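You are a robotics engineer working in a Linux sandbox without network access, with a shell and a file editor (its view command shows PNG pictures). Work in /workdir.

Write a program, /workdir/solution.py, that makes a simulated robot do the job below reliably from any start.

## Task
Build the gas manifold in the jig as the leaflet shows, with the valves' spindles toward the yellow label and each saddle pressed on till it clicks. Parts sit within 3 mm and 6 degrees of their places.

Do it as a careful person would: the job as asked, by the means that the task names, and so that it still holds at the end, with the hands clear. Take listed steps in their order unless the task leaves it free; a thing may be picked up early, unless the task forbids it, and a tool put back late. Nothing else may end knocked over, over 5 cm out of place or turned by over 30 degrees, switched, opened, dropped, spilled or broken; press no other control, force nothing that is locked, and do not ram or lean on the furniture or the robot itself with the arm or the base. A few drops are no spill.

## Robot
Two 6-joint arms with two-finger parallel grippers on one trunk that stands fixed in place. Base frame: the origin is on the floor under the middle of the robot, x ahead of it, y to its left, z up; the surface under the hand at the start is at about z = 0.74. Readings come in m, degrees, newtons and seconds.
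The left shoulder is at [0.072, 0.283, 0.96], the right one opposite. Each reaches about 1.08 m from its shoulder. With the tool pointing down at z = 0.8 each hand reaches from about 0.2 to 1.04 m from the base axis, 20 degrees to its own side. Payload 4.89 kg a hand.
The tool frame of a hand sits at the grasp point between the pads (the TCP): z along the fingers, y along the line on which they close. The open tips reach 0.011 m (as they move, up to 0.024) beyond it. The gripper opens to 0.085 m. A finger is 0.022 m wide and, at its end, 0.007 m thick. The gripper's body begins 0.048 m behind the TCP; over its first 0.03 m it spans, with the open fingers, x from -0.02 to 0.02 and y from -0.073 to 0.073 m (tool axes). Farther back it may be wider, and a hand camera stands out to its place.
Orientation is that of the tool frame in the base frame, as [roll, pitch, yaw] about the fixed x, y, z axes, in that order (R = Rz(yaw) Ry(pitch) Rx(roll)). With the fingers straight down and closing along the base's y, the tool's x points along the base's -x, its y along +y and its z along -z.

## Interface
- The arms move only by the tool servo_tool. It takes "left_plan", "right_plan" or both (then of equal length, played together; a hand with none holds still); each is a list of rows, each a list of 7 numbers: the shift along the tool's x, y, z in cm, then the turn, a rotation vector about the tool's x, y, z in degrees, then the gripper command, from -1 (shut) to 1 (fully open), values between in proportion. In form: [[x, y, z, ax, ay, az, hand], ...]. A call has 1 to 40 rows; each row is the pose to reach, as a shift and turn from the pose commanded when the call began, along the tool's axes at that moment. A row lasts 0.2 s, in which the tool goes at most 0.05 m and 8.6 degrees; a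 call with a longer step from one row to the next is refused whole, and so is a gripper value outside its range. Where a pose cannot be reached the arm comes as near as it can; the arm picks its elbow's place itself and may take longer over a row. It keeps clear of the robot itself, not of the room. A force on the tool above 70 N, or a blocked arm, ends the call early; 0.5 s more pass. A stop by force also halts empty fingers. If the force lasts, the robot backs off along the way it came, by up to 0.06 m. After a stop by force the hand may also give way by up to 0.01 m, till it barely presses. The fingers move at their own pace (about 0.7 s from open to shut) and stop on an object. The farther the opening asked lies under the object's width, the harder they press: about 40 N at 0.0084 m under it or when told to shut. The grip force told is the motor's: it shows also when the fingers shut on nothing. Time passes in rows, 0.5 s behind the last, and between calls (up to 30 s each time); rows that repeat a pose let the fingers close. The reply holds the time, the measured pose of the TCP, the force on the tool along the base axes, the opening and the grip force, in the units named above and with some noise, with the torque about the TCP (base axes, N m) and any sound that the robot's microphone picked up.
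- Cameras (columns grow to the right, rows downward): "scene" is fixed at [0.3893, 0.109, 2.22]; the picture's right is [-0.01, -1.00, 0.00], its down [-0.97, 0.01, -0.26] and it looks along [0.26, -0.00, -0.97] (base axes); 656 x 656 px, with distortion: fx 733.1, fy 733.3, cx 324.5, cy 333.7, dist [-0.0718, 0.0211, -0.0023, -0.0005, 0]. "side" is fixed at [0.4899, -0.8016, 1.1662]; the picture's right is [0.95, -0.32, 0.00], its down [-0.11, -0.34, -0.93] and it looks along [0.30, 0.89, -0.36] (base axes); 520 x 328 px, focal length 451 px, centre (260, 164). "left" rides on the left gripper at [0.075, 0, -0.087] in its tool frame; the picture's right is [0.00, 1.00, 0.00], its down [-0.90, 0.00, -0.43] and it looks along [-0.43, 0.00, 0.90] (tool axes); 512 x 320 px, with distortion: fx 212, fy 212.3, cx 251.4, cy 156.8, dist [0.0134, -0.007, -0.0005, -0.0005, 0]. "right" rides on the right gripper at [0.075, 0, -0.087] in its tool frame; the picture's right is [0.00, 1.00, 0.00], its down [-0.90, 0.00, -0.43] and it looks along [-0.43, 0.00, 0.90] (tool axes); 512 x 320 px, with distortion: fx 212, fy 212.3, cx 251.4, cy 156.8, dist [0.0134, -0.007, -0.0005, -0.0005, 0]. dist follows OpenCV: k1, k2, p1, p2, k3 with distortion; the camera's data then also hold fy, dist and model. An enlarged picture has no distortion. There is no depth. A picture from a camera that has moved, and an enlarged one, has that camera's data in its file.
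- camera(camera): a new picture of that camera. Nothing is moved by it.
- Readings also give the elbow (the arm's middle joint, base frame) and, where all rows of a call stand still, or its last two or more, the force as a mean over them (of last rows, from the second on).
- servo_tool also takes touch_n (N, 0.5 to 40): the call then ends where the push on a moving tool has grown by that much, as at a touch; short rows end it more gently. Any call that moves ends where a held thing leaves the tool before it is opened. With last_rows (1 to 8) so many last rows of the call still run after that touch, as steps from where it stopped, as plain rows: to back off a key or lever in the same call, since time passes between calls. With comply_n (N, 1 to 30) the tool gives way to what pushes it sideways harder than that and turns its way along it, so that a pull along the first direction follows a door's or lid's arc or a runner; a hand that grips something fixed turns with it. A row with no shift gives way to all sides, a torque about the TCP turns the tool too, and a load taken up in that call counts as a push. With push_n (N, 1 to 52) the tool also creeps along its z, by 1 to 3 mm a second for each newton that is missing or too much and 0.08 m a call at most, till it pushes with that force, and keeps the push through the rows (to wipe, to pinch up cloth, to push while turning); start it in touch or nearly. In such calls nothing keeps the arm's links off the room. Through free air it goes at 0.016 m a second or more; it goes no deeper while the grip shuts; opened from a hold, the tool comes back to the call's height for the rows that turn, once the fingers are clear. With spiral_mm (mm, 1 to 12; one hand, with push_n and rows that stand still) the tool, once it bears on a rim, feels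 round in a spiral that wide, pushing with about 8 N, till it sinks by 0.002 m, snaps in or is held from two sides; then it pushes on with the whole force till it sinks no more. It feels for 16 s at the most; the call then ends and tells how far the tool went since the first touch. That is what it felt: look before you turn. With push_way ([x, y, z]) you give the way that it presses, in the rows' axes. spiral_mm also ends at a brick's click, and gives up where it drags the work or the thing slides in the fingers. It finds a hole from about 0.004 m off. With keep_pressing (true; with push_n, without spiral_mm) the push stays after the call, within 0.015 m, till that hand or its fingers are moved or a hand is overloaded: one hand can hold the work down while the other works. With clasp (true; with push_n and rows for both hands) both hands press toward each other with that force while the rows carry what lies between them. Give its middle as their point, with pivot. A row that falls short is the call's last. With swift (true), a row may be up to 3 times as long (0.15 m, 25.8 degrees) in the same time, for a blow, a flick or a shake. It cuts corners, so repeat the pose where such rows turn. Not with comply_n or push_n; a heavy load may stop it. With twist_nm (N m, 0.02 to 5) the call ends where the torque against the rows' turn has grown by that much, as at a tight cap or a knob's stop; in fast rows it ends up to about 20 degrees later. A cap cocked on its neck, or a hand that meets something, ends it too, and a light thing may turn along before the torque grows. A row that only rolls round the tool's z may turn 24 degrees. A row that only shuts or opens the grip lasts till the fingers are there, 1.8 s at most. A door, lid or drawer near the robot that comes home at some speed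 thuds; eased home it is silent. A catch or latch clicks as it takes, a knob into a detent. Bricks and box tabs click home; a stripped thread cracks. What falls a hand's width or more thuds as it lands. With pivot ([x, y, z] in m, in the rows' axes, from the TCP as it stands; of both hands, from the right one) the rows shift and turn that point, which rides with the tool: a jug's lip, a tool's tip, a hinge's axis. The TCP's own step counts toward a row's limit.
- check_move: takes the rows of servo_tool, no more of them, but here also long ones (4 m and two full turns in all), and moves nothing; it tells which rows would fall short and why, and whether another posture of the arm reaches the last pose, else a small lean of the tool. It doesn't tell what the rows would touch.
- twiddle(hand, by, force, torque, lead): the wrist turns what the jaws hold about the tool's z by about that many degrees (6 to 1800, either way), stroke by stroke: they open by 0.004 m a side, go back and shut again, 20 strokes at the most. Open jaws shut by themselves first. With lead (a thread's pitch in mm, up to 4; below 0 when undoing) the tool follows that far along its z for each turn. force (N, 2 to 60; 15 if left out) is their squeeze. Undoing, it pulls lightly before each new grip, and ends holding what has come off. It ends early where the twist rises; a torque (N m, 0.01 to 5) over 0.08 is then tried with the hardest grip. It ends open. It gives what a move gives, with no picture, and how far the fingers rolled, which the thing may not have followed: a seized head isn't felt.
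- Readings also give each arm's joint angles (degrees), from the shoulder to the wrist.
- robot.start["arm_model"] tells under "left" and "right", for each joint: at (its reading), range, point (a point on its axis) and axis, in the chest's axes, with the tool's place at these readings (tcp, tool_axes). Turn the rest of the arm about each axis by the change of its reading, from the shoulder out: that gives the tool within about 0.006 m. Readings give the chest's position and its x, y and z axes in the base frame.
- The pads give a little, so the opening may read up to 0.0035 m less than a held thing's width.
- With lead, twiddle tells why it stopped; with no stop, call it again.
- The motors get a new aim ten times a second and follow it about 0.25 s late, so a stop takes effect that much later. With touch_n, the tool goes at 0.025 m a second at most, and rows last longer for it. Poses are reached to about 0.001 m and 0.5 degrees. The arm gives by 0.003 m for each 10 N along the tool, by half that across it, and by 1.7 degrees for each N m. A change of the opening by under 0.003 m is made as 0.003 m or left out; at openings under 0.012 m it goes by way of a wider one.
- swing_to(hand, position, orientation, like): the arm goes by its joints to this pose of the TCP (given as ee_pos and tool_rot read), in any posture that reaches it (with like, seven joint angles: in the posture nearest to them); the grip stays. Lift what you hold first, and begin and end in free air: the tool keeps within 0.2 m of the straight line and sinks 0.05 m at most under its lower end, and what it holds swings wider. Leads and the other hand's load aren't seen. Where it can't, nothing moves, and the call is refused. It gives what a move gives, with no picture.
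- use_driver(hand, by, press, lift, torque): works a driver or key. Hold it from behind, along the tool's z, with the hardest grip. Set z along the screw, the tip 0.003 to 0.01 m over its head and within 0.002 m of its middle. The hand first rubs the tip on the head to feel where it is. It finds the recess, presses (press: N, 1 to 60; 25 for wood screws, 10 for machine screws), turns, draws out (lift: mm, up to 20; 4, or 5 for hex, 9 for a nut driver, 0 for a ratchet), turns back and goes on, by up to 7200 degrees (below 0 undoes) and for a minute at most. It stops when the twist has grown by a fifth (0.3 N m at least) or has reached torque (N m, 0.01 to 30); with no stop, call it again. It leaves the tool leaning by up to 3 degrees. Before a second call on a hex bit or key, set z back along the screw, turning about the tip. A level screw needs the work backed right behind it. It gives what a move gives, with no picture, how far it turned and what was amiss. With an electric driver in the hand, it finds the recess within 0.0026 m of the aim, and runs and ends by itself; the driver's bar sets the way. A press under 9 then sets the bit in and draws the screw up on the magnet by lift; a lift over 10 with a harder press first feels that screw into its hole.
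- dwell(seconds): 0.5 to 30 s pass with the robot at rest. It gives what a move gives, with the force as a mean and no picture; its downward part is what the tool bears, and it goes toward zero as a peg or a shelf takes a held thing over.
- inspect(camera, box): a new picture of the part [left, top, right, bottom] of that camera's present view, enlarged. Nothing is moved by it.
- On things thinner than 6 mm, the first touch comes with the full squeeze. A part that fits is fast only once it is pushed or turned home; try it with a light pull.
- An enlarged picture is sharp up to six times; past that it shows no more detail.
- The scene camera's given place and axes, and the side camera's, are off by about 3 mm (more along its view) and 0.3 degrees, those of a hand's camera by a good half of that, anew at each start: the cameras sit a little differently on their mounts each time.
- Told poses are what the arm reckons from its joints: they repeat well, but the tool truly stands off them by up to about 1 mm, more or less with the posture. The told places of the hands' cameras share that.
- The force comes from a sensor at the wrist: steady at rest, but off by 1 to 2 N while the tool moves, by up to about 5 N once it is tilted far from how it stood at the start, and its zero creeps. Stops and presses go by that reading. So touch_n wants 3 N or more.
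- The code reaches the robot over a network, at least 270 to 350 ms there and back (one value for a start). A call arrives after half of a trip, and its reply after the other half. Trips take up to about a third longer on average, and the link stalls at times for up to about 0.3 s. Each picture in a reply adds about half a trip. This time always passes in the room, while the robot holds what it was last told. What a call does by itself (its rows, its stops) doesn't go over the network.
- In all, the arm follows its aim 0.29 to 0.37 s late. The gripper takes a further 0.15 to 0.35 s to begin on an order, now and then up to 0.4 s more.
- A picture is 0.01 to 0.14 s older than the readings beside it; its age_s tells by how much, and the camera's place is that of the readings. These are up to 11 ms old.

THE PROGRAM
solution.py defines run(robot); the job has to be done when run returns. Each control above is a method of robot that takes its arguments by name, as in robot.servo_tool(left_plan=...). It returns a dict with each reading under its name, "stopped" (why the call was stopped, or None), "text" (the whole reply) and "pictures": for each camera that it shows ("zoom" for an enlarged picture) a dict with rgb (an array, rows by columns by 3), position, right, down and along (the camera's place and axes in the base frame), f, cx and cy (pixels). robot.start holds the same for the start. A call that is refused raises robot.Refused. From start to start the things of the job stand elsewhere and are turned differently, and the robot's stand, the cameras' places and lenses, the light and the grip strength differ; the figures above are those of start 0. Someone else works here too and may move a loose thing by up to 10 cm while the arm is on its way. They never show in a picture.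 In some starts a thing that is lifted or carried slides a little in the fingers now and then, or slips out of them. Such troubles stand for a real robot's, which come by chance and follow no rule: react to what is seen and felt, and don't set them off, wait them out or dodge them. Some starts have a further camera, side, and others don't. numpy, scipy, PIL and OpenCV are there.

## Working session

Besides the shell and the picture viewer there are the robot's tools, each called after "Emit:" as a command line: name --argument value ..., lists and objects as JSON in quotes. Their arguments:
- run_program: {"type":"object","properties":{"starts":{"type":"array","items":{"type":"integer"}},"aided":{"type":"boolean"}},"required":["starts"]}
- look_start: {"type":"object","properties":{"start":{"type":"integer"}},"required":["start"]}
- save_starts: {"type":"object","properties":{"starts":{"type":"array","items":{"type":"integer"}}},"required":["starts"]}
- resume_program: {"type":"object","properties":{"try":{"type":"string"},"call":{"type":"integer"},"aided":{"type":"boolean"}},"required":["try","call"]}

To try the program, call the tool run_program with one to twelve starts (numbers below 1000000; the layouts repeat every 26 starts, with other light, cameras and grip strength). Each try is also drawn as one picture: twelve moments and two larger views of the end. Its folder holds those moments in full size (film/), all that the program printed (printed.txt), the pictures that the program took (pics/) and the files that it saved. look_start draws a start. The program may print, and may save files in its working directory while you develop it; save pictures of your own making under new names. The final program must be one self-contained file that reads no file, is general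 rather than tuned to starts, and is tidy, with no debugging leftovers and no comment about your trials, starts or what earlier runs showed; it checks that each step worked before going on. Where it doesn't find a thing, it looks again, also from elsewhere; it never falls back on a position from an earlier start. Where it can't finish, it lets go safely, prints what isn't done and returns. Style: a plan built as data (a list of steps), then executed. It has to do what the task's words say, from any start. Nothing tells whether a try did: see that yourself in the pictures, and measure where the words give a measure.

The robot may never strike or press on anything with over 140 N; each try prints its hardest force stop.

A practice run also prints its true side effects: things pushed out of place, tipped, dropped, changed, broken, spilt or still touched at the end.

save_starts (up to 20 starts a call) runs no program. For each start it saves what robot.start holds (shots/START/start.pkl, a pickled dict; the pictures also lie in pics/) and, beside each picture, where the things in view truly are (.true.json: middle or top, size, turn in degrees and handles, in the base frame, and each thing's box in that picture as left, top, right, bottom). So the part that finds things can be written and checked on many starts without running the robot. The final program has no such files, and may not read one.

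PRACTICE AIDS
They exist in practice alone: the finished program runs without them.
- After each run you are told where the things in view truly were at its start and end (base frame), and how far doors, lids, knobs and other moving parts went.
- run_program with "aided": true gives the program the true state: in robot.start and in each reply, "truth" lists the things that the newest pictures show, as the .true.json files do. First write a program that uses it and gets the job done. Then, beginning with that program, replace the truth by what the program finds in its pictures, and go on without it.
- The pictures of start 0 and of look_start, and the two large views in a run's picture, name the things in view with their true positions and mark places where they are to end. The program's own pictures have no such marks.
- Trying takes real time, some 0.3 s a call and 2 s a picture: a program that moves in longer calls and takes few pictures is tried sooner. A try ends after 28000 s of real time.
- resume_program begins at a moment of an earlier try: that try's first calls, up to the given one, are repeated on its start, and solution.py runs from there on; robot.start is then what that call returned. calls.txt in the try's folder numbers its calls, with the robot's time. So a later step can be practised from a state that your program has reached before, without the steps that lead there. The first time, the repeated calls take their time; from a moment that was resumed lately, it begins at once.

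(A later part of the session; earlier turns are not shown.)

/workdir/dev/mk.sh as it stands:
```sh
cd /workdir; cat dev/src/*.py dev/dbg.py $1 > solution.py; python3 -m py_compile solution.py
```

```bash
cd /workdir && cat dev/src/90_work*
```

```text
# ---------------------------------------------------------------- the work

# Fit a part. seat: its pose in the jig. base: what it is lined up with. push: the most force to lower
# it with. The rest are heights over the seat: entry, where it may begin to meet things; guided,
# under which it can only go home; drop, where it is let go.
Place = namedtuple("Place", "name kind seat base push entry guided drop")
# Move the parts that the pipe would shut in further off.
Clear = namedtuple("Clear", "name kind seat")
# Press a part that has been placed down to its seat, till it clicks.
Press = namedtuple("Press", "name kind seat")

PLAN = [
    *(Place(f"valve {n} in its nest", VALVE_KIND, shift(x, 0, 16), JIG_KIND, 4, 8, 6, 0)
      for n, x in enumerate(NESTS, 1)),
    *(Place(f"seal {n} on its spigot", SEAL_KIND, shift(x, 0, 42), VALVE_KIND, 4, 10, 7, 4)
      for n, x in enumerate(NESTS, 1)),
    Clear("saddles out of the pipe's way", SADDLE_KIND, shift(NESTS[0], 0, 37.5)),
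    Place("pipe on the valves", PIPE_KIND, PIPE_SEAT, JIG_KIND, 10, 24, 3.5, 0),
    *(step for n, x in enumerate(NESTS, 1) for step in (
        Place(f"saddle {n} over its valve", SADDLE_KIND, shift(x, 0, 37.5), JIG_KIND, 4, 26, 2.3, 0),
        Press(f"saddle {n} pressed till it clicks", SADDLE_KIND, shift(x, 0, 35.8)))),
]
ATTEMPTS, REPEATS = 16, 4
SEEN, GLIMPSED = 0.66, 0.5
STANDING = (8, 8, 1.0, 0.3, 0.3, 6)
FIXED = (5, 5, 0.5, 0.01, 0.01, 0.3)
FREE = (3, 3, 2, 4, 4, 4)
STEEP = np.sin(np.radians(60))
OVERHEAD = shift(630, 60, 1420) @ turn(z=180) @ DOWN @ turn(y=28)
LOOKOUTS = [(LEFT, 700, 470), (LEFT, 960, 470), (LEFT, 860, 50),
            (RIGHT, 700, 0), (RIGHT, 700, -380), (RIGHT, 960, -380)]
YAWS = np.array([turn(z=yaw) @ DOWN for yaw in range(0, 360, 30)])


def nearest_twin(thing, pose):
    """Of the poses that look like this one, the nearest to the thing's."""
    return min(pose @ np.array(thing.kind.twins), key=lambda twin: apart(twin, thing.pose)[1])


def focus(thing, grip):
    """The point of a part that matters for a grip, and how much round it is looked at."""
    return apply(grip, 15 * UP) if thing.shape.radius > 60 else thing.shape.middle, min(thing.shape.radius, 150)


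def on_tips(lean):
    """The tool, leaning about its y, with the foremost line of its shut fingers' rounded tips on the origin."""
    return shift(z=-4) @ turn(y=lean) @ shift(7 * np.sign(lean), 0, 4 - tip_depth(0))


def cube(point, half):
    return point + half * np.concatenate([np.eye(3), -np.eye(3)])


class Worker:
    def __init__(self, robot):
        self.link, self.bench = Link(robot), Bench()
        self.arms = {LEFT: Arm(self.link, "left", LEFT), RIGHT: Arm(self.link, "right", RIGHT)}
        self.busy = self.arms[LEFT]
        self.shunned, self.finished = [], set()
        self.stale = True

    # ---- getting about

    def travel(self, arm, pose, opening=None, load=None, grip=None):
        if pose is not arm.parking:
            self.park(self.arms[-arm.side])
            self.busy = arm
        points = apply(inv(grip), load.shape.skin(4)) if load else np.zeros((0, 3))
        width = max(arm.width, opening or 0)
        arm.go(Relief(self.bench, load).path(arm.side, arm.pose, pose, width, points), opening)

    def park(self, *arms):
        for arm in arms or self.arms.values():
            if apart(arm.pose, arm.parking)[0] > 30:
                self.travel(arm, arm.parking)

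    def withdraw(self, arm):
        """Opens the fingers and takes the hand up off the part."""
        arm.grip(arm.width + GAP)
        arm.move(HOVER * way_in(arm.pose))

    def step_back(self, arm):
        """Takes the hand up and aside, for a second view that the fingers don't hide."""
        back, inward = (unit(way * [1, 1, 0]) for way in (-arm.pose[:3, 0], shoulder(arm.side) - arm.pose[:3, 3]))
        offsets = [30 * UP + 55 * unit(way) for way in (back + 0.3 * inward, back + inward, inward)]
        tools = np.array([shift(*offset) @ arm.pose for offset in offsets])
        costs = Relief(self.bench).tool_costs(tools, np.full(3, arm.width))[SIDES.index(arm.side)]
        arm.move(offsets[np.argmin(costs + [0, 1, 2])] if costs.min() < np.inf else 20 * UP)

    def handiest(self, tools, opening, tolls=0):
        """The arm and the one of these tool poses that are best to go to."""
        costs = Relief(self.bench).tool_costs(tools, np.full(len(tools), opening)) + tolls
        costs[SIDES.index(-self.busy.side)] += 1.5
        costs += [apart(self.busy.pose, tool)[1] / 200 for tool in tools]
        if costs.min() == np.inf:
            raise Trouble("neither hand can get to the place")
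        row, index = np.unravel_index(costs.argmin(), costs.shape)
        return self.arms[SIDES[row]], tools[index]

    # ---- finding things

    def survey(self, step):
        """Looks over the bench, and from close by wherever a missing part of the step's kind may be."""
        bench, kind, last = self.bench, step.kind, self.busy.pose[:3, 3]
        view, content = self.overview()
        bench.forget_loose()
        bench.survey(view, content)
        KEEP('survey', view, None, bench.things, content=content)
        for lookout in LOOKOUTS:
            if not bench.jig:
                self.look_out(*lookout)
        if not bench.jig:
            raise Trouble("no jig was found")
        if self.left()[0] is not step:
            raise Trouble("a part has come off its seat")
        needed = sum(isinstance(other, Place) and other.kind is kind for other in PLAN)
        examined = []
        for point in self.hiding_places(step, last):
            if len(bench.all(kind)) >= needed:
                break
            known = examined + [thing.middle for thing in bench.loose(kind)]
            if kind is not PIPE_KIND and all(np.linalg.norm((point - other)[:2]) > 30 for other in known):
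                examined.append(point)
                self.examine(kind, point)
        if not bench.loose(kind):
            raise Trouble(f"no {kind.name} was found")
        self.stale = False

    def overview(self):
        """A top view of the whole bench: by the scene camera if that looks down steeply, else by a hand's."""
        self.park()
        if unit(self.link.scene.eye - [*BENCH_AREA.mean(0), BENCH_Z])[2] > STEEP:
            return top_view([tile for tile in map(self.link.look, patches(2, 3)) if tile])
        arm = self.arms[LEFT]
        self.travel(arm, OVERHEAD, WIDEST)
        tiles = [arm.look(patch) for patch in patches(4, 4)]
        self.park()
        return top_view(tiles)

    def hiding_places(self, step, last):
        """Where a missing part may be. The jig, where it would be in the way, is always searched,
        the rest only as long as there is no other part to go on with."""
        bench = self.bench

        def spots():
            ranked = sorted(bench.spots, key=lambda spot: np.linalg.norm(spot.point - last) / 1000 - spot.score)
            return [spot.point for spot in ranked if step.kind in spot.kinds]

        yield from filter(bench.on_jig, spots())
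        yield apply(bench.jig.pose @ step.seat, step.kind.shape.middle)
        along_jig = [apply(bench.jig.pose, np.array([x, 0, 25])) for x in range(-150, 226, 75)]
        for lookout in (None, *LOOKOUTS):
            if lookout and not bench.loose(step.kind):
                self.look_out(*lookout)
            for point in spots() + sorted(along_jig, key=lambda point: np.linalg.norm(point - last)):
                if not bench.loose(step.kind):
                    yield point

    def look_out(self, side, x, y):
        """Surveys the bench round a place from above it."""
        arm, point = self.arms[side], np.array([x, y, BENCH_Z])
        heading = np.degrees(np.arctan2(*(point - shoulder(side))[1::-1]))
        self.travel(arm, shift(*point + 340 * UP) @ turn(z=heading) @ shift(x=-70) @ DOWN, WIDEST)
        picture = arm.look(section(2, BENCH_Z, rect(160, 230, point[:2])))
        self.bench.survey(*top_view([picture], [picture.silhouette(picture.hand, 8)]))
        KEEP('lookout', picture, None, self.bench.things)

    def look_around(self, point):
        """Pictures of a place from three sides, or from those that a hand can get to."""
        sighting = turn(y=13) @ shift(-27, 0, -125)
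        pictures = []
        for side in (80, 180, 280):
            lines = [frame(self.bench.jig.pose[:3, :3], point) @ turn(z=side) @ turn(y=lean) for lean in (32, 16, 0)]
            tools = np.concatenate([line @ YAWS @ sighting for line in lines])
            try:
                arm, tool = self.handiest(tools, WIDEST, np.repeat([0, 3, 6], len(YAWS)))
                self.travel(arm, tool, WIDEST)
                pictures.append(arm.look(cube(point, 62)))
            except Trouble:
                continue
        return pictures

    def examine(self, kind, point):
        """Notes the part of this kind that lies at or near a point, however it lies."""
        for _ in range(2):
            pictures, near = self.look_around(point), self.bench.near(point, 100)
            stray = stray_point(pictures, kind, point, near) if len(pictures) > 1 else None
            if stray is None:
                KEEP("examine", pictures, None, near, point=point, kind=kind.name)
                return
            if np.linalg.norm(stray - point) < 25:
                break
            point = stray
        fit = recognise(pictures, kind, stray, near)
        LOG(" examine", kind.name, stray.round(), len(pictures), round(fit.share, 2), round(fit.evidence), fit.pose is not None and (apply(fit.pose, kind.shape.middle).round(1).tolist(), fit.pose[2, :3].round(2).tolist()))
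        KEEP("examine", pictures, fit.pose is not None and Placed(kind.shape, fit.pose), near, point=point, kind=kind.name)
        if fit.share > SEEN and fit.evidence > 8 * kind.shape.radius:
            self.bench.add_examined(Thing(kind, fit.pose))

    # ---- looking closely

    def close_look(self, arm, thing, about, size, slack, satisfies=lambda pose: True):
        """Finds a thing, by what shows of it round one of its points, and notes where it is.
        Unless the first look satisfies, there is a second one from elsewhere."""
        point = apply(thing.pose, about)
        radius = (4 if thing.kind is JIG_KIND else 8) if thing.seen_close else 16
        turns = (0, -7, 7) if thing.shape.radius < 60 and thing.kind.yaw_step < 360 and not thing.built else (0,)
        poses = [turned_about(thing.pose, point, angle * UP) @ shift(x) for angle in turns for x in thing.kind.slides]
        near = self.bench.near(point, size + 20, but=thing)
        pictures, fits = [], []
        for again in (False, True):
            if again:
                self.step_back(arm)
            pictures.append(arm.look(cube(point, size + radius)))
            fits.append(fit := locate(pictures[-1], thing.kind, poses, radius, slack, near, about=about, tries=3))
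            if again:
                joint = [refine(pictures, thing.shape, pose, slack, thing.kind.grain, near, about=about)
                         for _, _, pose in fits]
                fit = best([fit, *(judge(pictures, thing.shape, pose, near) for pose in joint)])
            LOG(" look", thing.kind.name, round(fit.share, 2), (apply(fit.pose, about) - point).round(1), rotation_of(fit.pose @ inv(thing.pose)).round(1))
            KEEP("look", pictures[-1], Placed(thing.shape, fit.pose), near, prior=thing.pose, about=about)
            if fit.share > SEEN and (again or satisfies(fit.pose)):
                self.bench.correct(thing, fit.pose, about)
                return fit.pose
        self.bench.doubts.append(point)
        raise Trouble(f"the {thing.kind.name} isn't where it was")

    def look_in_hand(self, arm, thing, leg):
        """The grip as it is now, should the part have slid in the fingers."""
        tool, grip = arm.pose, leg.grip
        pose, pinch = tool @ inv(grip), apply(tool, (tip_depth(arm.width) - 6) * UP)
        picture = arm.look(apply(pose, around(thing.shape, 8)))
        slack = (2.5, 0.4, 2.5, 0.7, thing.kind.wobble, 0.7)
        narrowing = min(1, (arm.width + 0.4) / leg.width) if thing.kind.soft else 1
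        squash = grip @ np.diag([1, narrowing, 1, 1]) @ inv(grip)
        poses = [turned_about(pose @ shift(x), pinch, k * thing.kind.wobble * tool[:3, 1]) @ squash
                 for k in range(-4, 5) for x in thing.kind.slides]
        fit = locate(picture, thing.kind, poses, 8, slack, axes=tool[:3, :3], normal=picture.pose[:3, 2],
                     about=apply(inv(pose), pinch), tries=6)
        thing.pose = fit.pose @ inv(squash)
        LOG(" hand", round(fit.share, 2), (apply(inv(tool) @ thing.pose @ inv(pose), pinch) - apply(inv(tool), pinch)).round(1), rotation_of(inv(tool) @ thing.pose @ grip).round(1), round(arm.width, 1))
        KEEP("hand", picture, Placed(thing.shape, fit.pose), [], prior=pose, tool=tool)
        if fit.share < GLIMPSED or not arm.holds(leg.width):
            raise Trouble(f"the {thing.kind.name} isn't in the fingers as it should be")
        return inv(thing.pose) @ tool

    def line_up(self, arm, leg, step):
        """The part's seat, from a look at what it goes into."""
        jig = self.bench.jig
        if step.base is JIG_KIND:
            about = apply(step.seat @ leg.twin @ leg.grip, 20 * UP)
            return self.close_look(arm, jig, about, 160 if step.kind.shape.radius > 60 else 80, FIXED) @ step.seat
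        valve = self.built_at(step.base, step.seat)
        before = valve.pose
        spigot = apply(self.close_look(arm, valve, 26 * UP, 28, STANDING), 26 * UP)
        valve.pose = before
        return frame(jig.pose[:3, :3], spigot)

    def built_at(self, kind, seat):
        return min(self.bench.all(kind), key=lambda thing: apart(thing.pose, self.bench.jig.pose @ seat)[0])

    def is_seated(self, arm, thing, seat, grip):
        """Looks whether the part lies on its seat."""
        points = thing.shape.skin(5)
        points = points[np.linalg.norm(points, axis=1) < 130]

        def home(pose):
            squares = ((apply(pose, points) - apply(seat, points)) ** 2).mean(0)
            return squares[:2].sum() < 2.4 ** 2 and squares[2] < 2.8 ** 2

        return home(self.close_look(arm, thing, *focus(thing, grip), FREE, home))

    # ---- moving a part

    def take(self, arm, thing, leg):
        """Grips the part, a thin one with the finger tips down on what it lies on.
        Returns False if it lies otherwise than the leg assumed."""
        about, size = focus(thing, leg.grip)
        known = thing.seen_close
        seen = self.close_look(arm, thing, about, size, STANDING)
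        distance, angle = apart(seen, leg.start, about)
        if distance > (4 if known else 10) or angle > 7:
            return False
        tool = seen @ leg.grip
        way = way_in(tool)
        tips = apply(tool, fingers(round(leg.width)).corners)
        floor = Relief(self.bench, thing).tight[cells(tips[tips[:, 2] < tips[:, 2].min() + 1])].max()
        thin = apply(seen, thing.shape.corners)[:, 2].max() < floor + 8
        arm.go(straight(arm.pose, shift(*(HOVER - 8) * way) @ tool))
        if arm.creep(shift(*12 * way) @ tool, shift(*-5 * thin * way) @ tool, 4 if thin else 6):
            if (arm.pose - tool)[:3, 3] @ way > 2.5:
                raise Trouble(f"the hand met something on its way to the {thing.kind.name}")
            if not thin:
                arm.move(1.5 * way)
        arm.grip(leg.width - thing.kind.squeeze * (2 if leg.rough else 1))
        LOG(" shut", round(arm.width, 1), self.link.readings[arm.name + "_grasp_force"], (inv(tool) @ arm.pose)[:3, 3].round(1))
        if not (leg.rough or arm.holds(leg.width)):
            raise Trouble(f"the fingers didn't shut on the {thing.kind.name} as they should")
        return True

    def lift(self, arm, thing):
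        if arm.play([shift(z=rise) @ arm.pose for rise in range(3, 16, 3)], touch=9):
            raise Trouble(f"the {thing.kind.name} is caught on something")

    def lower(self, arm, tool, entry, push=4):
        """Lowers the tool to a pose, or till it bears on something; returns the height left."""
        arm.go(straight(arm.pose, shift(z=HOVER - 8) @ tool))
        touched = arm.creep(shift(z=entry + 3) @ tool, shift(z=-1.5) @ tool, push)
        LOG(" lowered", touched, (arm.pose - tool)[:3, 3].round(1), self.link.readings[arm.name + "_force"])
        return (arm.pose - tool)[2, 3]

    def fit(self, arm, thing, leg, step):
        """Lowers the held part onto its seat, and returns its pose there."""
        for _ in range(3):
            grip = self.look_in_hand(arm, thing, leg)
            end = self.line_up(arm, leg, step) @ leg.twin
            left = self.lower(arm, shift(z=step.drop) @ end @ grip, step.entry - step.drop, step.push)
            if left + step.drop < step.guided:
                return end
            self.lift(arm, thing)
            arm.go(straight(arm.pose, shift(z=HOVER) @ end @ grip))
        raise Trouble(f"the {thing.kind.name} wouldn't go into its place")

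    def carry(self, planner, leg, step):
        """Does one leg. Returns whether the part is now on its seat."""
        arm, thing = self.arms[leg.side], planner.thing
        self.travel(arm, shift(*HOVER * way_in(leg.start @ leg.grip)) @ leg.start @ leg.grip, leg.width + GAP)
        thing.pose = leg.start
        if self.bench.at_seat(step, thing):
            if self.is_seated(arm, thing, nearest_twin(thing, self.bench.jig.pose @ step.seat), leg.grip):
                return True
        if not self.take(arm, thing, leg):
            return False
        if leg.rough:
            leg = leg._replace(width=arm.width)
        self.lift(arm, thing)
        end = shift(z=step.drop) @ self.bench.jig.pose @ step.seat @ leg.twin if leg.final else leg.end
        try:
            arm.move((HOVER - 15) * UP)
            self.travel(arm, shift(z=HOVER) @ end @ leg.grip, load=thing, grip=leg.grip)
            if leg.final:
                end = self.fit(arm, thing, leg, step)
            elif leg.rough:
                self.lower(arm, end @ leg.grip, 20)
            else:
                self.lower(arm, end @ self.look_in_hand(arm, thing, leg), 3)
        except Trouble:
            self.put_aside(arm, planner, leg)
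            raise
        self.withdraw(arm)
        thing.pose, thing.seen_close = end, True
        return leg.final and self.is_seated(arm, thing, end, leg.grip)

    def put_aside(self, arm, planner, leg):
        """If the part is still in the fingers, feels it down onto the bench."""
        self.link.call("dwell", seconds=1)
        LOG(" aside", arm.holds(leg.width), arm.width, arm.pose[:3, 3].round())
        if arm.holds(leg.width):
            stop = planner.set_down(leg)
            tool = (stop.end if stop else leg.start) @ leg.grip
            arm.move(max(0, BENCH_Z + 130 - arm.pose[2, 3]) * UP + UP)
            self.travel(arm, shift(z=HOVER) @ tool, load=planner.thing, grip=leg.grip)
            self.lower(arm, tool, 25)

    def nudge(self, thing):
        """Pushes a part that can't be gripped where it lies."""
        side, start, end = Nudger(self.bench, thing).stroke(self.shunned)
        LOG("NUDGE t", self.link.readings["time_s"], thing.kind.name, thing.middle.round(), "LR"[side < 0], start[:3, 2].round(1), (end - start)[:3, 3].round())
        arm, self.stale = self.arms[side], True
        self.shunned.append((side, start))
        self.travel(arm, shift(z=HOVER) @ start, 0)
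        if not arm.creep(shift(z=25) @ start, start, 4) or apart(arm.pose, start)[0] < 2:
            start = shift(z=(arm.pose - start)[2, 3] + 0.3) @ start
            arm.creep(start, shift(*(end - start)[:2, 3]) @ start, 6)
            LOG(" pushed", (arm.pose - start)[:3, 3].round(1))
            arm.go(straight(arm.pose, start))
        arm.move(HOVER * UP)

    # ---- the steps

    def advance(self, things, step, goal, direct=True):
        """Brings one of the parts a leg nearer to a goal in the jig. Returns whether it is there."""
        self.link.clicked = False
        plan = plan_leg(self.bench, things, self.bench.jig.pose @ goal, self.shunned, direct)
        if not plan:
            self.nudge(things[0])
            return False
        planner, leg = plan
        LOG("LEG t", self.link.readings["time_s"], step.name, "LR"[leg.side < 0], leg.start[:2, 3].round(), "w", leg.width, "c %.1f" % leg.cost, "tilt", np.degrees(np.arcsin([(leg.start @ leg.grip)[2, 0], (leg.end @ leg.grip)[2, 0]])).round(), "" if leg.final else leg.end[:2, 3].round(), "ROUGH" * leg.rough)
        try:
            planner.thing.built = self.carry(planner, leg, step)
        except Trouble:
            self.shunned.append((leg.side, leg.start @ leg.grip))
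            raise
        if leg.rough:
            self.shunned.append((leg.side, leg.start @ leg.grip))
            self.stale = True
        if planner.thing.built:
            planner.thing.pose = self.bench.jig.pose @ step.seat
        return planner.thing.built

    def place(self, step):
        """Works on the part that is at the seat, else on one that lies on the jig, else on the handiest."""
        if self.stale or not self.bench.loose(step.kind):
            self.survey(step)
        loose = self.bench.loose(step.kind)
        loose = ([thing for thing in loose if self.bench.at_seat(step, thing)]
                 or [thing for thing in loose if self.bench.on_jig(thing.middle)] or loose)
        return self.advance(loose, step, shift(z=step.drop) @ step.seat)

    def clear(self, step):
        """Moves one of the parts that lie near where the pipe will be. Returns whether there was none."""
        self.survey(step)
        near = [thing for thing in self.bench.loose(step.kind)
                if np.linalg.norm((self.bench.pipe_shadow() - thing.middle)[:, :2], axis=1).min() < 58]
        if near:
            self.advance(near, step, step.seat, direct=False)
        return not near

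    def press(self, step):
        """Presses on the part with shut fingers, harder and harder. Returns whether it has clicked."""
        if not self.link.clicked:
            top = apply(self.bench.jig.pose @ step.seat, step.kind.shape.corners.max(0) * UP)
            leans = (0, -15, 15, -30, 30)
            tools = np.concatenate([frame(self.bench.jig.pose[:3, :3], top) @ YAWS[::3] @ on_tips(lean) for lean in leans])
            arm, above = self.handiest(shift(z=6) @ tools, 0, np.repeat(np.abs(leans) / 10, 4))
            self.travel(arm, shift(z=HOVER - 6) @ above, 0)
            if self.lower(arm, shift(z=-6) @ above, 6) > 5:
                raise Trouble(f"the {step.kind.name} stands too high")
            for force in (22, 30, 38):
                if not self.link.clicked:
                    depths = np.linspace(0, 4 + force / 2, 16)[1:]
                    arm.play([shift(z=-depth) @ arm.pose for depth in depths] + [arm.pose] * 2, touch=force)
                    LOG(" press", force, (arm.pose - above)[2, 3].round(1) + 6, np.degrees(np.arcsin(above[2, 0])).round())
            arm.move(HOVER * UP)
        return self.link.clicked

    def left(self):
        """The steps that aren't done, or are undone again."""
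        def is_done(step):
            if isinstance(step, Place):
                return any(thing.built and self.bench.at_seat(step, thing) for thing in self.bench.all(step.kind))
            return step.name in self.finished

        return [step for step in PLAN if not is_done(step)]

    def build(self):
        """Works at the first step that is left, till there is none; raises a trouble that it can't get past."""
        actions = {Place: self.place, Clear: self.clear, Press: self.press}
        attempts, troubles = Counter(), Counter()
        while steps := self.left():
            step = steps[0]
            attempts[step.name] += 1
            if attempts[step.name] > ATTEMPTS:
                raise Trouble(f"{ATTEMPTS} attempts at one step have failed")
            try:
                if actions[type(step)](step):
                    self.finished.add(step.name)
            except Trouble as trouble:
                LOG("TROUBLE", f"{step.name}: {trouble}")
                troubles[step.name, str(trouble)] += 1
                if troubles[step.name, str(trouble)] > REPEATS:
                    raise
                self.stale = True
                with suppress(Trouble):
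                    self.free_hands()

    def free_hands(self):
        for arm in self.arms.values():
            if arm.pose[2, 3] < BENCH_Z + 150:
                self.withdraw(arm)

    def start(self):
        self.park()
        for arm in self.arms.values():
            arm.calibrate()


def run(robot):
    worker = Worker(robot)
    try:
        worker.start()
        worker.build()
    except Trouble as trouble:
        print(f"Stopped: {trouble}. Not done: {', '.join(step.name for step in worker.left())}.")
    with suppress(Trouble):
        worker.free_hands()
        worker.park()
```

```bash
cd /workdir && sh dev/mk.sh && cat dev/src/70_planner.py dev/src/80_arm.py dev/dbg.py
```

```text
# ---------------------------------------------------------------- planning

HOVER = 45.0
GAP = 12.0
CLUTTER_HEIGHT = 90.0
LEG_COST = 4.0
LEANS = np.array([turn(z=yaw) @ DOWN @ turn(y=lean) for yaw in range(0, 360, 15) for lean in range(-60, 61, 15)])

# One grip on a part, from start to end. A final leg ends at the goal, as this twin of it. A rough
# one only gets the part into the open: it may turn in the fingers, and topple when it is let go.
Leg = namedtuple("Leg", "cost side grip width start end twin final rough", defaults=(None, None, False, False))


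def way_in(tool):
    """The line, as near to upright as the pads allow, on which the open hand comes and goes."""
    return unit(UP - tool[:3, 1] * tool[2, 1])


class Relief:
    """How high the bench is at each place, grown by the margins that fingers, hand and arm need."""

    def __init__(self, bench, without=None, built=True):
        heights = np.float32(BENCH_Z + CLUTTER_HEIGHT * (bench.clutter & ~bench.bare))
        for thing in bench.things:
            if thing is not without and (built or not thing.built):
                points = apply(thing.pose, thing.shape.skin(1.0 if thing.shape.radius < 60 else 2.0))
                np.maximum.at(heights, cells(points), np.float32(points[:, 2]))
        if without is not None:
            points = apply(without.pose, without.shape.skin(0.7))
            under = cells(points)
            heights[under] = np.where(abs(heights[under] - points[:, 2].min()) < 2.5, BENCH_Z, heights[under])
        self.tight, self.roomy, self.wide = (cv2.dilate(heights, disc(margin)) for margin in (2, 5, 9))
        self.far = cv2.dilate(heights, np.ones((101, 101), np.uint8))
        self.free = bench.top & (self.roomy < BENCH_Z + 0.5) & cv2.dilate(np.uint8(bench.bare), disc(15)).astype(bool)
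        if bench.jig:
            self.free[cells(bench.pipe_shadow(20))] = False
        if without is not None:
            self.free[cells(apply(without.pose, without.shape.skin(1.0)))] |= without.pose[2, 3] < BENCH_Z + 40

    @staticmethod
    def room(heights, poses, points):
        """For each pose, how far the lowest of the points that it carries is above the heights."""
        rooms = [np.zeros(0)]
        for start in range(0, len(poses), 400):
            carried = apply(np.float32(poses[start:start + 400]), np.float32(points))
            rooms.append((carried[..., 2] - heights[cells(carried)]).min(1))
        return np.concatenate(rooms)

    def arm_room(self, links):
        return (links[..., 2] - self.far[cells(links)]).min(1) - 62

    def hand_costs(self, tools, width, gap):
        """What it costs to have the hand, open or shut on that width, at each of these poses."""
        widths = round(width), round(width + gap)
        tips = np.concatenate([fingers(opening).corners for opening in widths])
        costs = np.full(len(tools), np.inf)
        index = np.flatnonzero(self.room(self.tight, tools, tips) > 0.9)
        body = self.room(self.wide, tools[index], hand_body(widths[1]).skin(14))
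        index, body = index[body > 4], body[body > 4]
        skin = np.concatenate([tips, *(fingers(opening).skin(5) for opening in widths)])
        tight, roomy = (self.room(heights, tools[index], skin) for heights in (self.tight, self.roomy))
        costs[index] = np.where(tight > 0.9, ramp(tight, 2.5, 0.9) + 0.7 * ramp(roomy, 0.9, -3) + ramp(body, 14, 4), np.inf)
        return costs

    def tool_costs(self, tools, widths, gap=GAP):
        """What it costs the left and the right arm to work at each of these tool poses."""
        costs = np.full((2, len(tools)), np.inf)
        index = np.flatnonzero(tools[:, 2, 2] < -0.48)
        near = tools[index]
        tilt = np.degrees(np.arccos(np.clip(-near[:, 2, 2], -1, 1)))
        style = 0.8 * (tilt / 45) ** 2 + 3 * abs(near[:, 2, 1]) + ramp(near[:, 2, 0], 0.2, -0.8)
        for row, side in enumerate(SIDES):
            joints, links = posture(side, near)
            room = np.minimum(joint_room(joints), joint_room(posture(side, shift(z=HOVER) @ near)[0]))
            clear = self.arm_room(links)
            costs[row, index] = np.where((room > 0) & (clear > 0), style + ramp(room, 14, 0) + ramp(clear, 20, 0), np.inf)
        for width in np.unique(widths):
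            index = np.flatnonzero((widths == width) & (costs.min(0) < np.inf))
            costs[:, index] += self.hand_costs(tools[index], width, gap)
        return costs

    def grip_costs(self, kind, pose, grips, widths):
        """For each arm and grip on a part at a pose: the cost, and the twin of the pose that gives it."""
        tools = (pose @ np.array(kind.twins))[:, None] @ grips
        costs = self.tool_costs(tools.reshape(-1, 4, 4), np.tile(widths, len(tools)))
        costs = costs.reshape(2, len(tools), -1)
        return costs.min(1), costs.argmin(1)

    def stops(self, kind, start, goal):
        """Free places on the bench, the handiest first, each with its cost and the poses that the part can take."""
        room = cv2.distanceTransform(np.pad(np.uint8(self.free), 1), cv2.DIST_L2, 5)[1:-1:10, 1:-1:10]
        places = np.stack(np.indices(room.shape), -1) * 10 + BENCH_AREA[0]
        detour = sum(np.linalg.norm(places - pose[:2, 3], axis=2) for pose in (start, goal))
        costs = np.where(room > 42, detour / 500 + 2 * ramp(room, 90, 42) + 4 * ramp(reach_to(places), 820, 1020), np.inf)
        yaws = [0] if kind.yaw_step == 360 else range(0, 360, 30)
        while costs.min() < np.inf:
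            best = np.unravel_index(costs.argmin(), costs.shape)
            poses = [shift(*places[best], BENCH_Z) @ turn(z=yaw) @ rest
                     for _, rest in kind.steady for yaw in yaws]
            yield places[best], costs[best], [pose for pose in poses if self.free[cells(apply(pose, kind.shape.skin(5)))].all()]
            costs[np.linalg.norm(places - places[best], axis=2) < 90] = np.inf

    def path(self, side, start, end, opening, load=np.zeros((0, 3))):
        """Rows from one pose in free air to another, over everything between; load: points in the hand."""
        opening = round(opening)
        points = np.concatenate([fingers(opening).skin(5), hand_body(opening).skin(14), load])
        for rise in (0, 25, 50, 80, 120, 160, 210, 260):
            height = max(start[2, 3], end[2, 3]) + rise
            choices = [(start, end)] * (rise == 0) + [[raised(side, pose, height) for pose in (start, end)]]
            for (first, last), even in itertools.product(choices, (True, False)):
                rows = swing(side, first, last, even)
                if self.is_free(side, [first, *rows], points):
                    return ([*straight(start, first), first] * (first is not start) + rows
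                            + [last, *straight(last, end)] * (last is not end))
        raise Trouble("no free way for the arm")

    def is_free(self, side, rows, points):
        """Whether the arm can play the rows, and keeps itself and the points that it carries clear of everything."""
        joints = posture(side, np.array(rows))[0]
        if (joints[1:-1, 2] < 8).any():
            return False
        shares = np.linspace(0, len(rows) - 1, 5 * len(rows))
        tools = tool_poses(side, np.stack([np.interp(shares, range(len(rows)), angles) for angles in joints.T], 1))
        return self.room(self.wide, tools, points).min() > 14 and self.arm_room(posture(side, tools)[1]).min() > 0


def raised(side, pose, height):
    """The pose at a greater height, drawn toward the shoulder as far as the arm needs."""
    if height - pose[2, 3] < 1:
        return pose
    inward = unit((shoulder(side) - pose[:3, 3]) * [1, 1, 0])
    for pull in range(0, 200, 10):
        higher = shift(*pull * inward + (height - pose[2, 3]) * UP) @ pose
        if posture(side, higher[None])[0][0, 2] > 8:
            break
    return higher


def tolls_for(shunned, tools):
    """Each arm's extra cost for tool poses like those, given with their side, at which it has failed before."""
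    tolls = np.zeros((2, len(tools)))
    for side, tool in shunned:
        tolls[SIDES.index(side)] += 3 * ((np.linalg.norm(tools[:, :3, 3] - tool[:3, 3], axis=1) < 30)
                                         & ((tools[:, :3, :3] * tool[:3, :3]).sum((1, 2)) > 2.9))
    return tolls


def cost_of(leg):
    return leg.cost


def rough_legs(bench, thing, shunned):
    """The beginnings of legs on which the fingers shut on the part wherever they meet it, and may turn it."""
    skin = apply(thing.pose, thing.shape.skin(1.5)) - thing.middle
    found = []
    for family, lean in enumerate(LEANS):
        points = skin @ lean[:3, :3]
        for aside, depth in itertools.product(range(-15, 16, 5), range(-15, 13, 3)):
            caught = points[(abs(points[:, 0] - aside) < 10) & (points[:, 2] < depth - 1)]
            if len(caught) > 0.1 * len(points) and 12 < np.ptp(caught[:, 1]) < 66:
                low, high = caught[:, 1].min(), caught[:, 1].max()
                width = 3 * np.ceil((high - low) / 3)
                skew = caught[caught[:, 1] > high - 1].mean(0) - caught[caught[:, 1] < low + 1].mean(0)
                tool = shift(*thing.middle) @ lean @ shift(aside, (low + high) / 2, depth - tip_depth(width))
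                found.append((tool, width, 6 - 4 * len(caught) / len(points) + 4 * np.hypot(*skew[::2]) / width, family))
    if not found:
        return []
    tools, widths, own, families = (np.array(field) for field in zip(*found))
    costs = np.maximum(Relief(bench, thing).tool_costs(tools, widths), Relief(bench).tool_costs(tools, widths + GAP, 0))
    costs += own + tolls_for(shunned, tools)
    return [Leg(costs[row, index], side, inv(thing.pose) @ tools[index], widths[index], thing.pose)
            for row, side in enumerate(SIDES) for index in best_of_each(families, costs[row])]


def best_of_each(families, costs):
    """The index of the lowest cost in each family that has a finite one."""
    order = np.argsort(costs)[:np.isfinite(costs).sum()]
    return order[np.unique(families[order], return_index=True)[1]]


class Planner:
    """Finds the first leg of the cheapest way to bring a part to a goal.
    Unless direct, that leg ends at a stop on the bench."""

    def __init__(self, bench, thing, goal, shunned, direct):
        self.bench, self.thing, self.shunned, self.direct = bench, thing, shunned, direct
        self.kind, self.relief = thing.kind, Relief(bench, thing)
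        self.stops = self.relief.stops(self.kind, thing.pose, goal)
        self.places, self.ends, self.tolls = [], [goal], [0.0]
        self.grips = grips = self.kind.grips()
        self.take, twins = self.relief.grip_costs(self.kind, thing.pose, grips.poses, grips.widths)
        self.put = self.relief.grip_costs(self.kind, goal, grips.poses, grips.widths)[0]
        self.starts = thing.pose @ np.array(self.kind.twins)[twins]
        self.take += [tolls_for(shunned, self.starts[row] @ grips.poses)[row] for row in range(len(SIDES))]

    def add_stops(self, count):
        for _, (place, toll, poses) in zip(range(count), self.stops):
            self.places.append(place)
            self.ends += poses
            self.tolls += [toll] * len(poses)

    def promising(self):
        """Of each family of grips, those that are best for taking, for putting, and for both."""
        rankings = np.concatenate([self.take, self.put, self.take + self.put]) + self.grips.costs
        return np.unique(np.concatenate([best_of_each(self.grips.families, costs) for costs in rankings]))

    def first_leg(self, thorough=False):
        """The first of up to three legs by way of the stops added so far, or None."""
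        if self.take.min() == np.inf:
            return None
        chosen = self.promising()
        if thorough:
            chosen = np.union1d(chosen, np.arange(0, len(self.grips.costs), 3))
        poses, widths, own, _ = (field[chosen] for field in self.grips)
        costs = np.array([self.put[:, chosen]]
                         + [self.relief.grip_costs(self.kind, end, poses, widths)[0] for end in self.ends[1:]])
        to_go = np.array([0.0] + [np.inf] * (len(costs) - 1))
        for _ in range(2):
            held = (costs + to_go[:, None, None]).min(0) + own
            to_go[1:] = LEG_COST + np.array(self.tolls[1:]) + (costs[1:] + held).min((1, 2), initial=np.inf)
        to_go[0] = 0 if self.direct else np.inf
        totals = self.take[:, chosen] + own + costs + to_go[:, None, None]
        if totals.min() == np.inf:
            return None
        end, row, grip = np.unravel_index(totals.argmin(), totals.shape)
        leg = Leg(totals.min(), SIDES[row], poses[grip], widths[grip], self.starts[row, chosen[grip]])
        return self.ending(leg, end)[1]

    def ending(self, leg, end):
        """The cost of ending a leg at one of the ends, and that leg."""
        costs, twins = self.relief.grip_costs(self.kind, self.ends[end], leg.grip[None], [leg.width])
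        row = SIDES.index(leg.side)
        twin = self.kind.twins[twins[row, 0]]
        return costs[row, 0] + self.tolls[end], leg._replace(end=self.ends[end] @ twin, twin=twin, final=end == 0)

    def into_the_open(self):
        """A leg, by any grip at all, that lets the part go at a free place, as near to a steady pose as may be."""
        legs = [Leg(self.take[row, index] + self.grips.costs[index] / 2, side, self.grips.poses[index],
                    self.grips.widths[index], self.starts[row, index])
                for index in self.promising() for row, side in enumerate(SIDES) if self.take[row, index] < np.inf]
        legs += rough_legs(self.bench, self.thing, self.shunned)
        steady = np.array([(rest @ twin)[2, :3] for _, rest in self.kind.steady for twin in self.kind.twins])
        options = []
        for leg, place in itertools.product(sorted(legs, key=cost_of)[:20], self.places[:2]):
            points = np.concatenate([apply(inv(leg.grip), self.kind.shape.corners),
                                     fingers(round(leg.width + GAP)).corners])
            heights = BENCH_Z + 2 - apply(LEANS, points)[..., 2].min(1)
            tools = np.array([shift(*place, height) for height in heights]) @ LEANS
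            ends = tools @ inv(leg.grip)
            costs = (leg.cost + 6 * (1 - (ends[:, 2, :3] @ steady.T).max(1))
                     + self.relief.tool_costs(tools, np.full(len(tools), leg.width))[SIDES.index(leg.side)])
            options.append(leg._replace(cost=costs.min(), end=ends[costs.argmin()], rough=True))
        return min((leg for leg in options if leg.cost < np.inf), key=cost_of, default=None)

    def set_down(self, leg):
        """The leg, ended at a stop on the bench instead; None if there is none."""
        self.add_stops(5)
        cost, leg = min((self.ending(leg, end) for end in range(1, len(self.ends))),
                        key=lambda pair: pair[0], default=(np.inf, None))
        return leg if cost < np.inf else None


def plan_leg(bench, things, goal, shunned, direct):
    """Of these parts, the planner and the first leg of the one that is best brought to the goal;
    None if the hand can get at none of them."""
    planners = [Planner(bench, thing, goal, shunned, direct) for thing in things]
    for stops, thorough in ((0, False), (4, False), (4, True)):
        options = []
        for planner in planners:
            planner.add_stops(stops)
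            leg = planner.first_leg(thorough)
            if leg:
                options.append((planner, leg))
                if stops:
                    break
        if options:
            planner, leg = min(options, key=lambda option: option[1].cost)
            if not stops and leg.cost > LEG_COST + 4:
                planner.add_stops(4)
                leg = planner.first_leg()
            return planner, leg
    for planner in planners:
        if leg := planner.into_the_open():
            return planner, leg
    return None


class Nudger:
    """Finds a level stroke with shut fingers that pushes a part toward the open, under the pipe if need be."""

    def __init__(self, bench, thing):
        self.whole, self.relief = Relief(bench), Relief(bench, thing)
        self.skin, self.middle = apply(thing.pose, thing.shape.skin(1.5)), thing.middle
        self.ground = Relief(bench, thing, built=False).tight
        self.roof = np.full(GRID, np.inf, np.float32)
        for other in bench.things:
            if other.built:
                points = np.float32(apply(other.pose, other.shape.skin(1.0)))
                np.minimum.at(self.roof, cells(points), points[:, 2])
        self.roof = cv2.erode(self.roof, disc(2))
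        self.crowding = cv2.GaussianBlur(ramp(self.relief.tight, BENCH_Z, BENCH_Z + 40) + ~bench.top, (0, 0), 14)

    def blocked(self, pose, points):
        """Which of the points are neither over everything nor under an overhang."""
        points = apply(pose, points)
        z, at = points[..., 2], cells(points)
        return (z < self.relief.tight[at] + 0.9) & ((z < self.ground[at] + 0.9) | (z > self.roof[at] - 1.5))

    def starts(self, way):
        """Tool poses with the fingers a little behind the part."""
        aside = np.cross(UP, way)
        skin = self.skin[abs((self.skin - self.middle) @ aside) < 15]
        low, high = skin[:, 2].min(), skin[:, 2].max()
        for tool in LEANS[::2]:
            tips = apply(tool, fingers(0).skin(3))
            for height in np.arange(low + 2, high - 1.5, 7):
                front = tips[tips[:, 2] < tips[:, 2].min() + high + 1 - height]
                back = (front @ way).max() - ((skin - self.middle) @ way).min() + 4
                place = self.middle - back * way - (front @ aside).mean() * aside
                for offset in (-8, 0, 8):
                    yield shift(*(place + offset * aside)[:2], height - tips[:, 2].min()) @ tool

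    def stroke(self, shunned):
        """The side and the first and the last tool pose of the best stroke."""
        strokes = []
        touching = self.blocked(shift(z=1.5), self.skin)
        for way in np.array([level(angle) for angle in range(0, 360, 15)]):
            starts = np.array(list(self.starts(way)))
            costs = self.whole.tool_costs(starts, np.zeros(len(starts)), gap=0) / 4 + tolls_for(shunned, starts)
            for length in range(4, 45, 4):
                if self.blocked(shift(*length * way + 1.5 * UP), self.skin[~touching]).mean() > 0.1:
                    break
                usable = np.flatnonzero(costs.min(0) < np.inf)
                ends = shift(*(length + 4) * way) @ starts[usable]
                costs[:, usable[self.blocked(ends, fingers(0).skin(3)).any(1)
                                | (self.relief.room(self.relief.wide, ends, hand_body(0).skin(14)) < 4)]] = np.inf
                row, index = np.unravel_index(costs.argmin(), costs.shape)
                place = self.middle + length * way
                cost = (costs[row, index] + 10 * self.crowding[cells(place)] + 8 * ramp(reach_to(place[:2]), 900, 1100)
                        + 3 * ramp(length, 16, 4) - length / 40)
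                strokes.append((cost, SIDES[row], starts[index], shift(*(length + 4) * way) @ starts[index]))
        cost, *stroke = min(strokes, key=lambda stroke: stroke[0], default=[np.inf])
        if cost == np.inf:
            raise Trouble("the hand can't get at the part")
        return stroke



# ---------------------------------------------------------------- the robot

ROWS_PER_CALL = 20
WIDEST = 85.2


class Link:
    """The robot, with its latest readings and whether it has heard a click."""

    def __init__(self, robot):
        self.robot, self.readings, self.clicked = robot, robot.start, False
        self.scene = Picture.from_reply(robot.start["pictures"]["scene"])

    def call(self, control, **arguments):
        try:
            reply = getattr(self.robot, control)(**arguments)
        except self.robot.Refused as refusal:
            raise Trouble(f"{control} was refused: {refusal}") from refusal
        heard = [line for line in reply.get("text", "").splitlines() if line.startswith("heard")]
        self.clicked |= any("snap" in line or "click" in line for line in heard)
        LOG("  !!", heard, str(reply.get("stopped"))[:110]) if heard or reply.get("stopped") and "as was asked" not in reply["stopped"] else 0
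        if "left_ee_pos" in reply:
            self.readings = reply
        return reply

    def enlarge(self, camera, plain, points):
        """The camera's data and picture of the part of its view where the points are; None if they are outside."""
        pixels = plain.project(points)
        low, high = np.clip([pixels.min(0), pixels.max(0)], 0, plain.size)
        if (high - low).min() < 4:
            return None
        half = plain.size / 2 * np.clip(((high - low) / plain.size).max(), 1 / 6, 1)
        middle = np.clip((low + high) / 2, half, plain.size - half)
        box = np.round([*middle - half, *middle + half]).astype(int).tolist()
        return self.call("inspect", camera=camera, box=box)["pictures"]["zoom"]

    def look(self, points):
        """An enlarged picture of the points from the scene camera; None if it doesn't see them."""
        data = self.enlarge("scene", self.scene, points)
        return data and Picture.from_reply(data)


class Arm:
    def __init__(self, link, name, side):
        self.link, self.name, self.side = link, name, side
        self.opening = WIDEST
        self.plain = Picture.from_reply(link.robot.start["pictures"][name])
        self.mount = inv(self.pose) @ self.plain.pose
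        self.parking = shift(360, 580 * side, 970) @ turn(z=25 * side) @ DOWN

    @property
    def pose(self):
        readings = self.link.readings
        axes = Rotation.from_euler("xyz", readings[self.name + "_tool_rot"], degrees=True).as_matrix()
        return frame(axes, np.array(readings[self.name + "_ee_pos"]) * 1000)

    @property
    def width(self):
        return self.link.readings[self.name + "_gripper_width"] * 1000

    def holds(self, width):
        return -4.5 < self.width - width < 3

    def play(self, poses, opening=None, touch=None):
        """Goes through the poses, a row each. Returns whether a touch ended it; any other stop is trouble."""
        self.opening = self.opening if opening is None else min(max(opening, 0), WIDEST)
        options = {"touch_n": touch} if touch else {}
        base = self.pose
        for first in range(0, len(poses), ROWS_PER_CALL):
            steps = inv(base) @ np.array(poses[first:first + ROWS_PER_CALL])
            rows = [[*step[:3, 3] / 10, *rotation_of(step), 2 * self.opening / WIDEST - 1] for step in steps]
            stopped = self.link.call("servo_tool", **{self.name + "_plan": np.round(rows, 4).tolist()}, **options)["stopped"]
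            if stopped and touch and "as was asked" in stopped:
                return True
            if stopped:
                raise Trouble(stopped)
            base = base @ steps[-1]
        return False

    def grip(self, opening):
        self.play([self.pose] * 2, opening)

    def go(self, rows, opening=None):
        """Plays rows through free air and checks that the tool got there."""
        self.play([*rows, rows[-1]], opening)
        distance, angle = apart(self.pose, rows[-1])
        if distance > 8 or angle > 3:
            raise Trouble(f"the {self.name} arm fell short by {distance:.0f} mm and {angle:.0f} degrees")

    def move(self, offset):
        self.go(straight(self.pose, shift(*offset) @ self.pose))

    def creep(self, start, end, touch):
        """Goes to the start, then slowly on to the end, unless it touches something first."""
        shares = np.linspace(0, 1, int(apart(start, end)[0] / 2.5) + 2)[1:]
        rows = [shift(*share * (end - start)[:3, 3]) @ start for share in shares]
        return self.play(straight(self.pose, start) + rows, touch=touch)

    def look(self, points):
        """An enlarged picture of the points from the hand's camera."""
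        camera = self.pose @ self.mount
        data = self.link.enlarge(self.name, Picture(self.plain.rgb, camera, self.plain.focal, self.plain.centre), points)
        if data is None:
            raise Trouble("the hand's camera doesn't see the place")
        picture = Picture.from_reply(data, frame(Picture.from_reply(data).pose[:3, :3], camera[:3, 3]))
        picture.hand = [Placed(shape(round(self.width)), self.pose) for shape in (fingers, hand_body)]
        return picture

    def calibrate(self):
        """Finds where the camera sits on the hand, from a picture of the pads."""
        for opening in (55, 40, 70):
            self.grip(opening)
            tool, shape = self.pose, pads(self.width)
            picture = self.look(apply(tool, around(shape, 8)))
            axes, picture.hand = picture.pose[:3, :3], []
            poses = [shift(*depth * axes[:, 2]) @ tool for depth in range(-11, 12, 2)]
            seen = search(picture, shape, poses, 5, 0.4, normal=axes[:, 2])[0].pose
            seen = refine([picture], shape, seen, (3, 3, 5, 0.01, 0.01, 0.01), 0.4, axes=axes, swell=0.01)
            score = search(picture, shape, [seen], 0, 0.4)[0].score
            LOG("calib", self.name, (inv(tool) @ seen)[:3, 3].round(2), round(score, 2))
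            if score > 0.3:
                self.mount = shift(*-(inv(tool) @ seen)[:3, 3]) @ self.mount
                return


def around(shape, margin):
    """The corners of a box round the shape."""
    low, high = shape.corners.min(0) - margin, shape.corners.max(0) + margin
    return np.array([np.where(pick, low, high) for pick in np.ndindex(2, 2, 2)])


import pickle as _pk
_log=open('log.txt','w'); _n=[0]
def LOG(*a):
    print(*a,file=_log,flush=True)
    if str(a[0]).startswith(('TROUBLE',)): print(str(a[1])[:60])
def _nm(s):
    return next((k for k,v in globals().items() if v is s),None)
def _pic(pic):
    w=round(2*abs(pic.hand[0].shape.corners[:,1]).min()) if pic.hand else 0
    w=next((x for x in [w,w-2,*range(87)] if pic.hand and pic.hand[0].shape is fingers(x)),0)
    return dict(jpg=cv2.imencode('.png',np.clip(pic.rgb,0,255).astype(np.uint8))[1],pose=pic.pose,focal=pic.focal,centre=pic.centre,hand=pic.hand and (w,pic.hand[0].pose))
def KEEP(name,pic,thing,others,**kw):
    _n[0]+=1
    pics=[_pic(p) for p in (pic if isinstance(pic,list) else [pic])]
    _pk.dump(dict(name=name,pics=pics,thing=thing and (_nm(thing.shape),thing.pose),others=[(_nm(t.shape),t.pose) for t in others],**kw),open('k%03d.pkl'%_n[0],'wb'))
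    print('   #%d'%_n[0],file=_log,flush=True)
```

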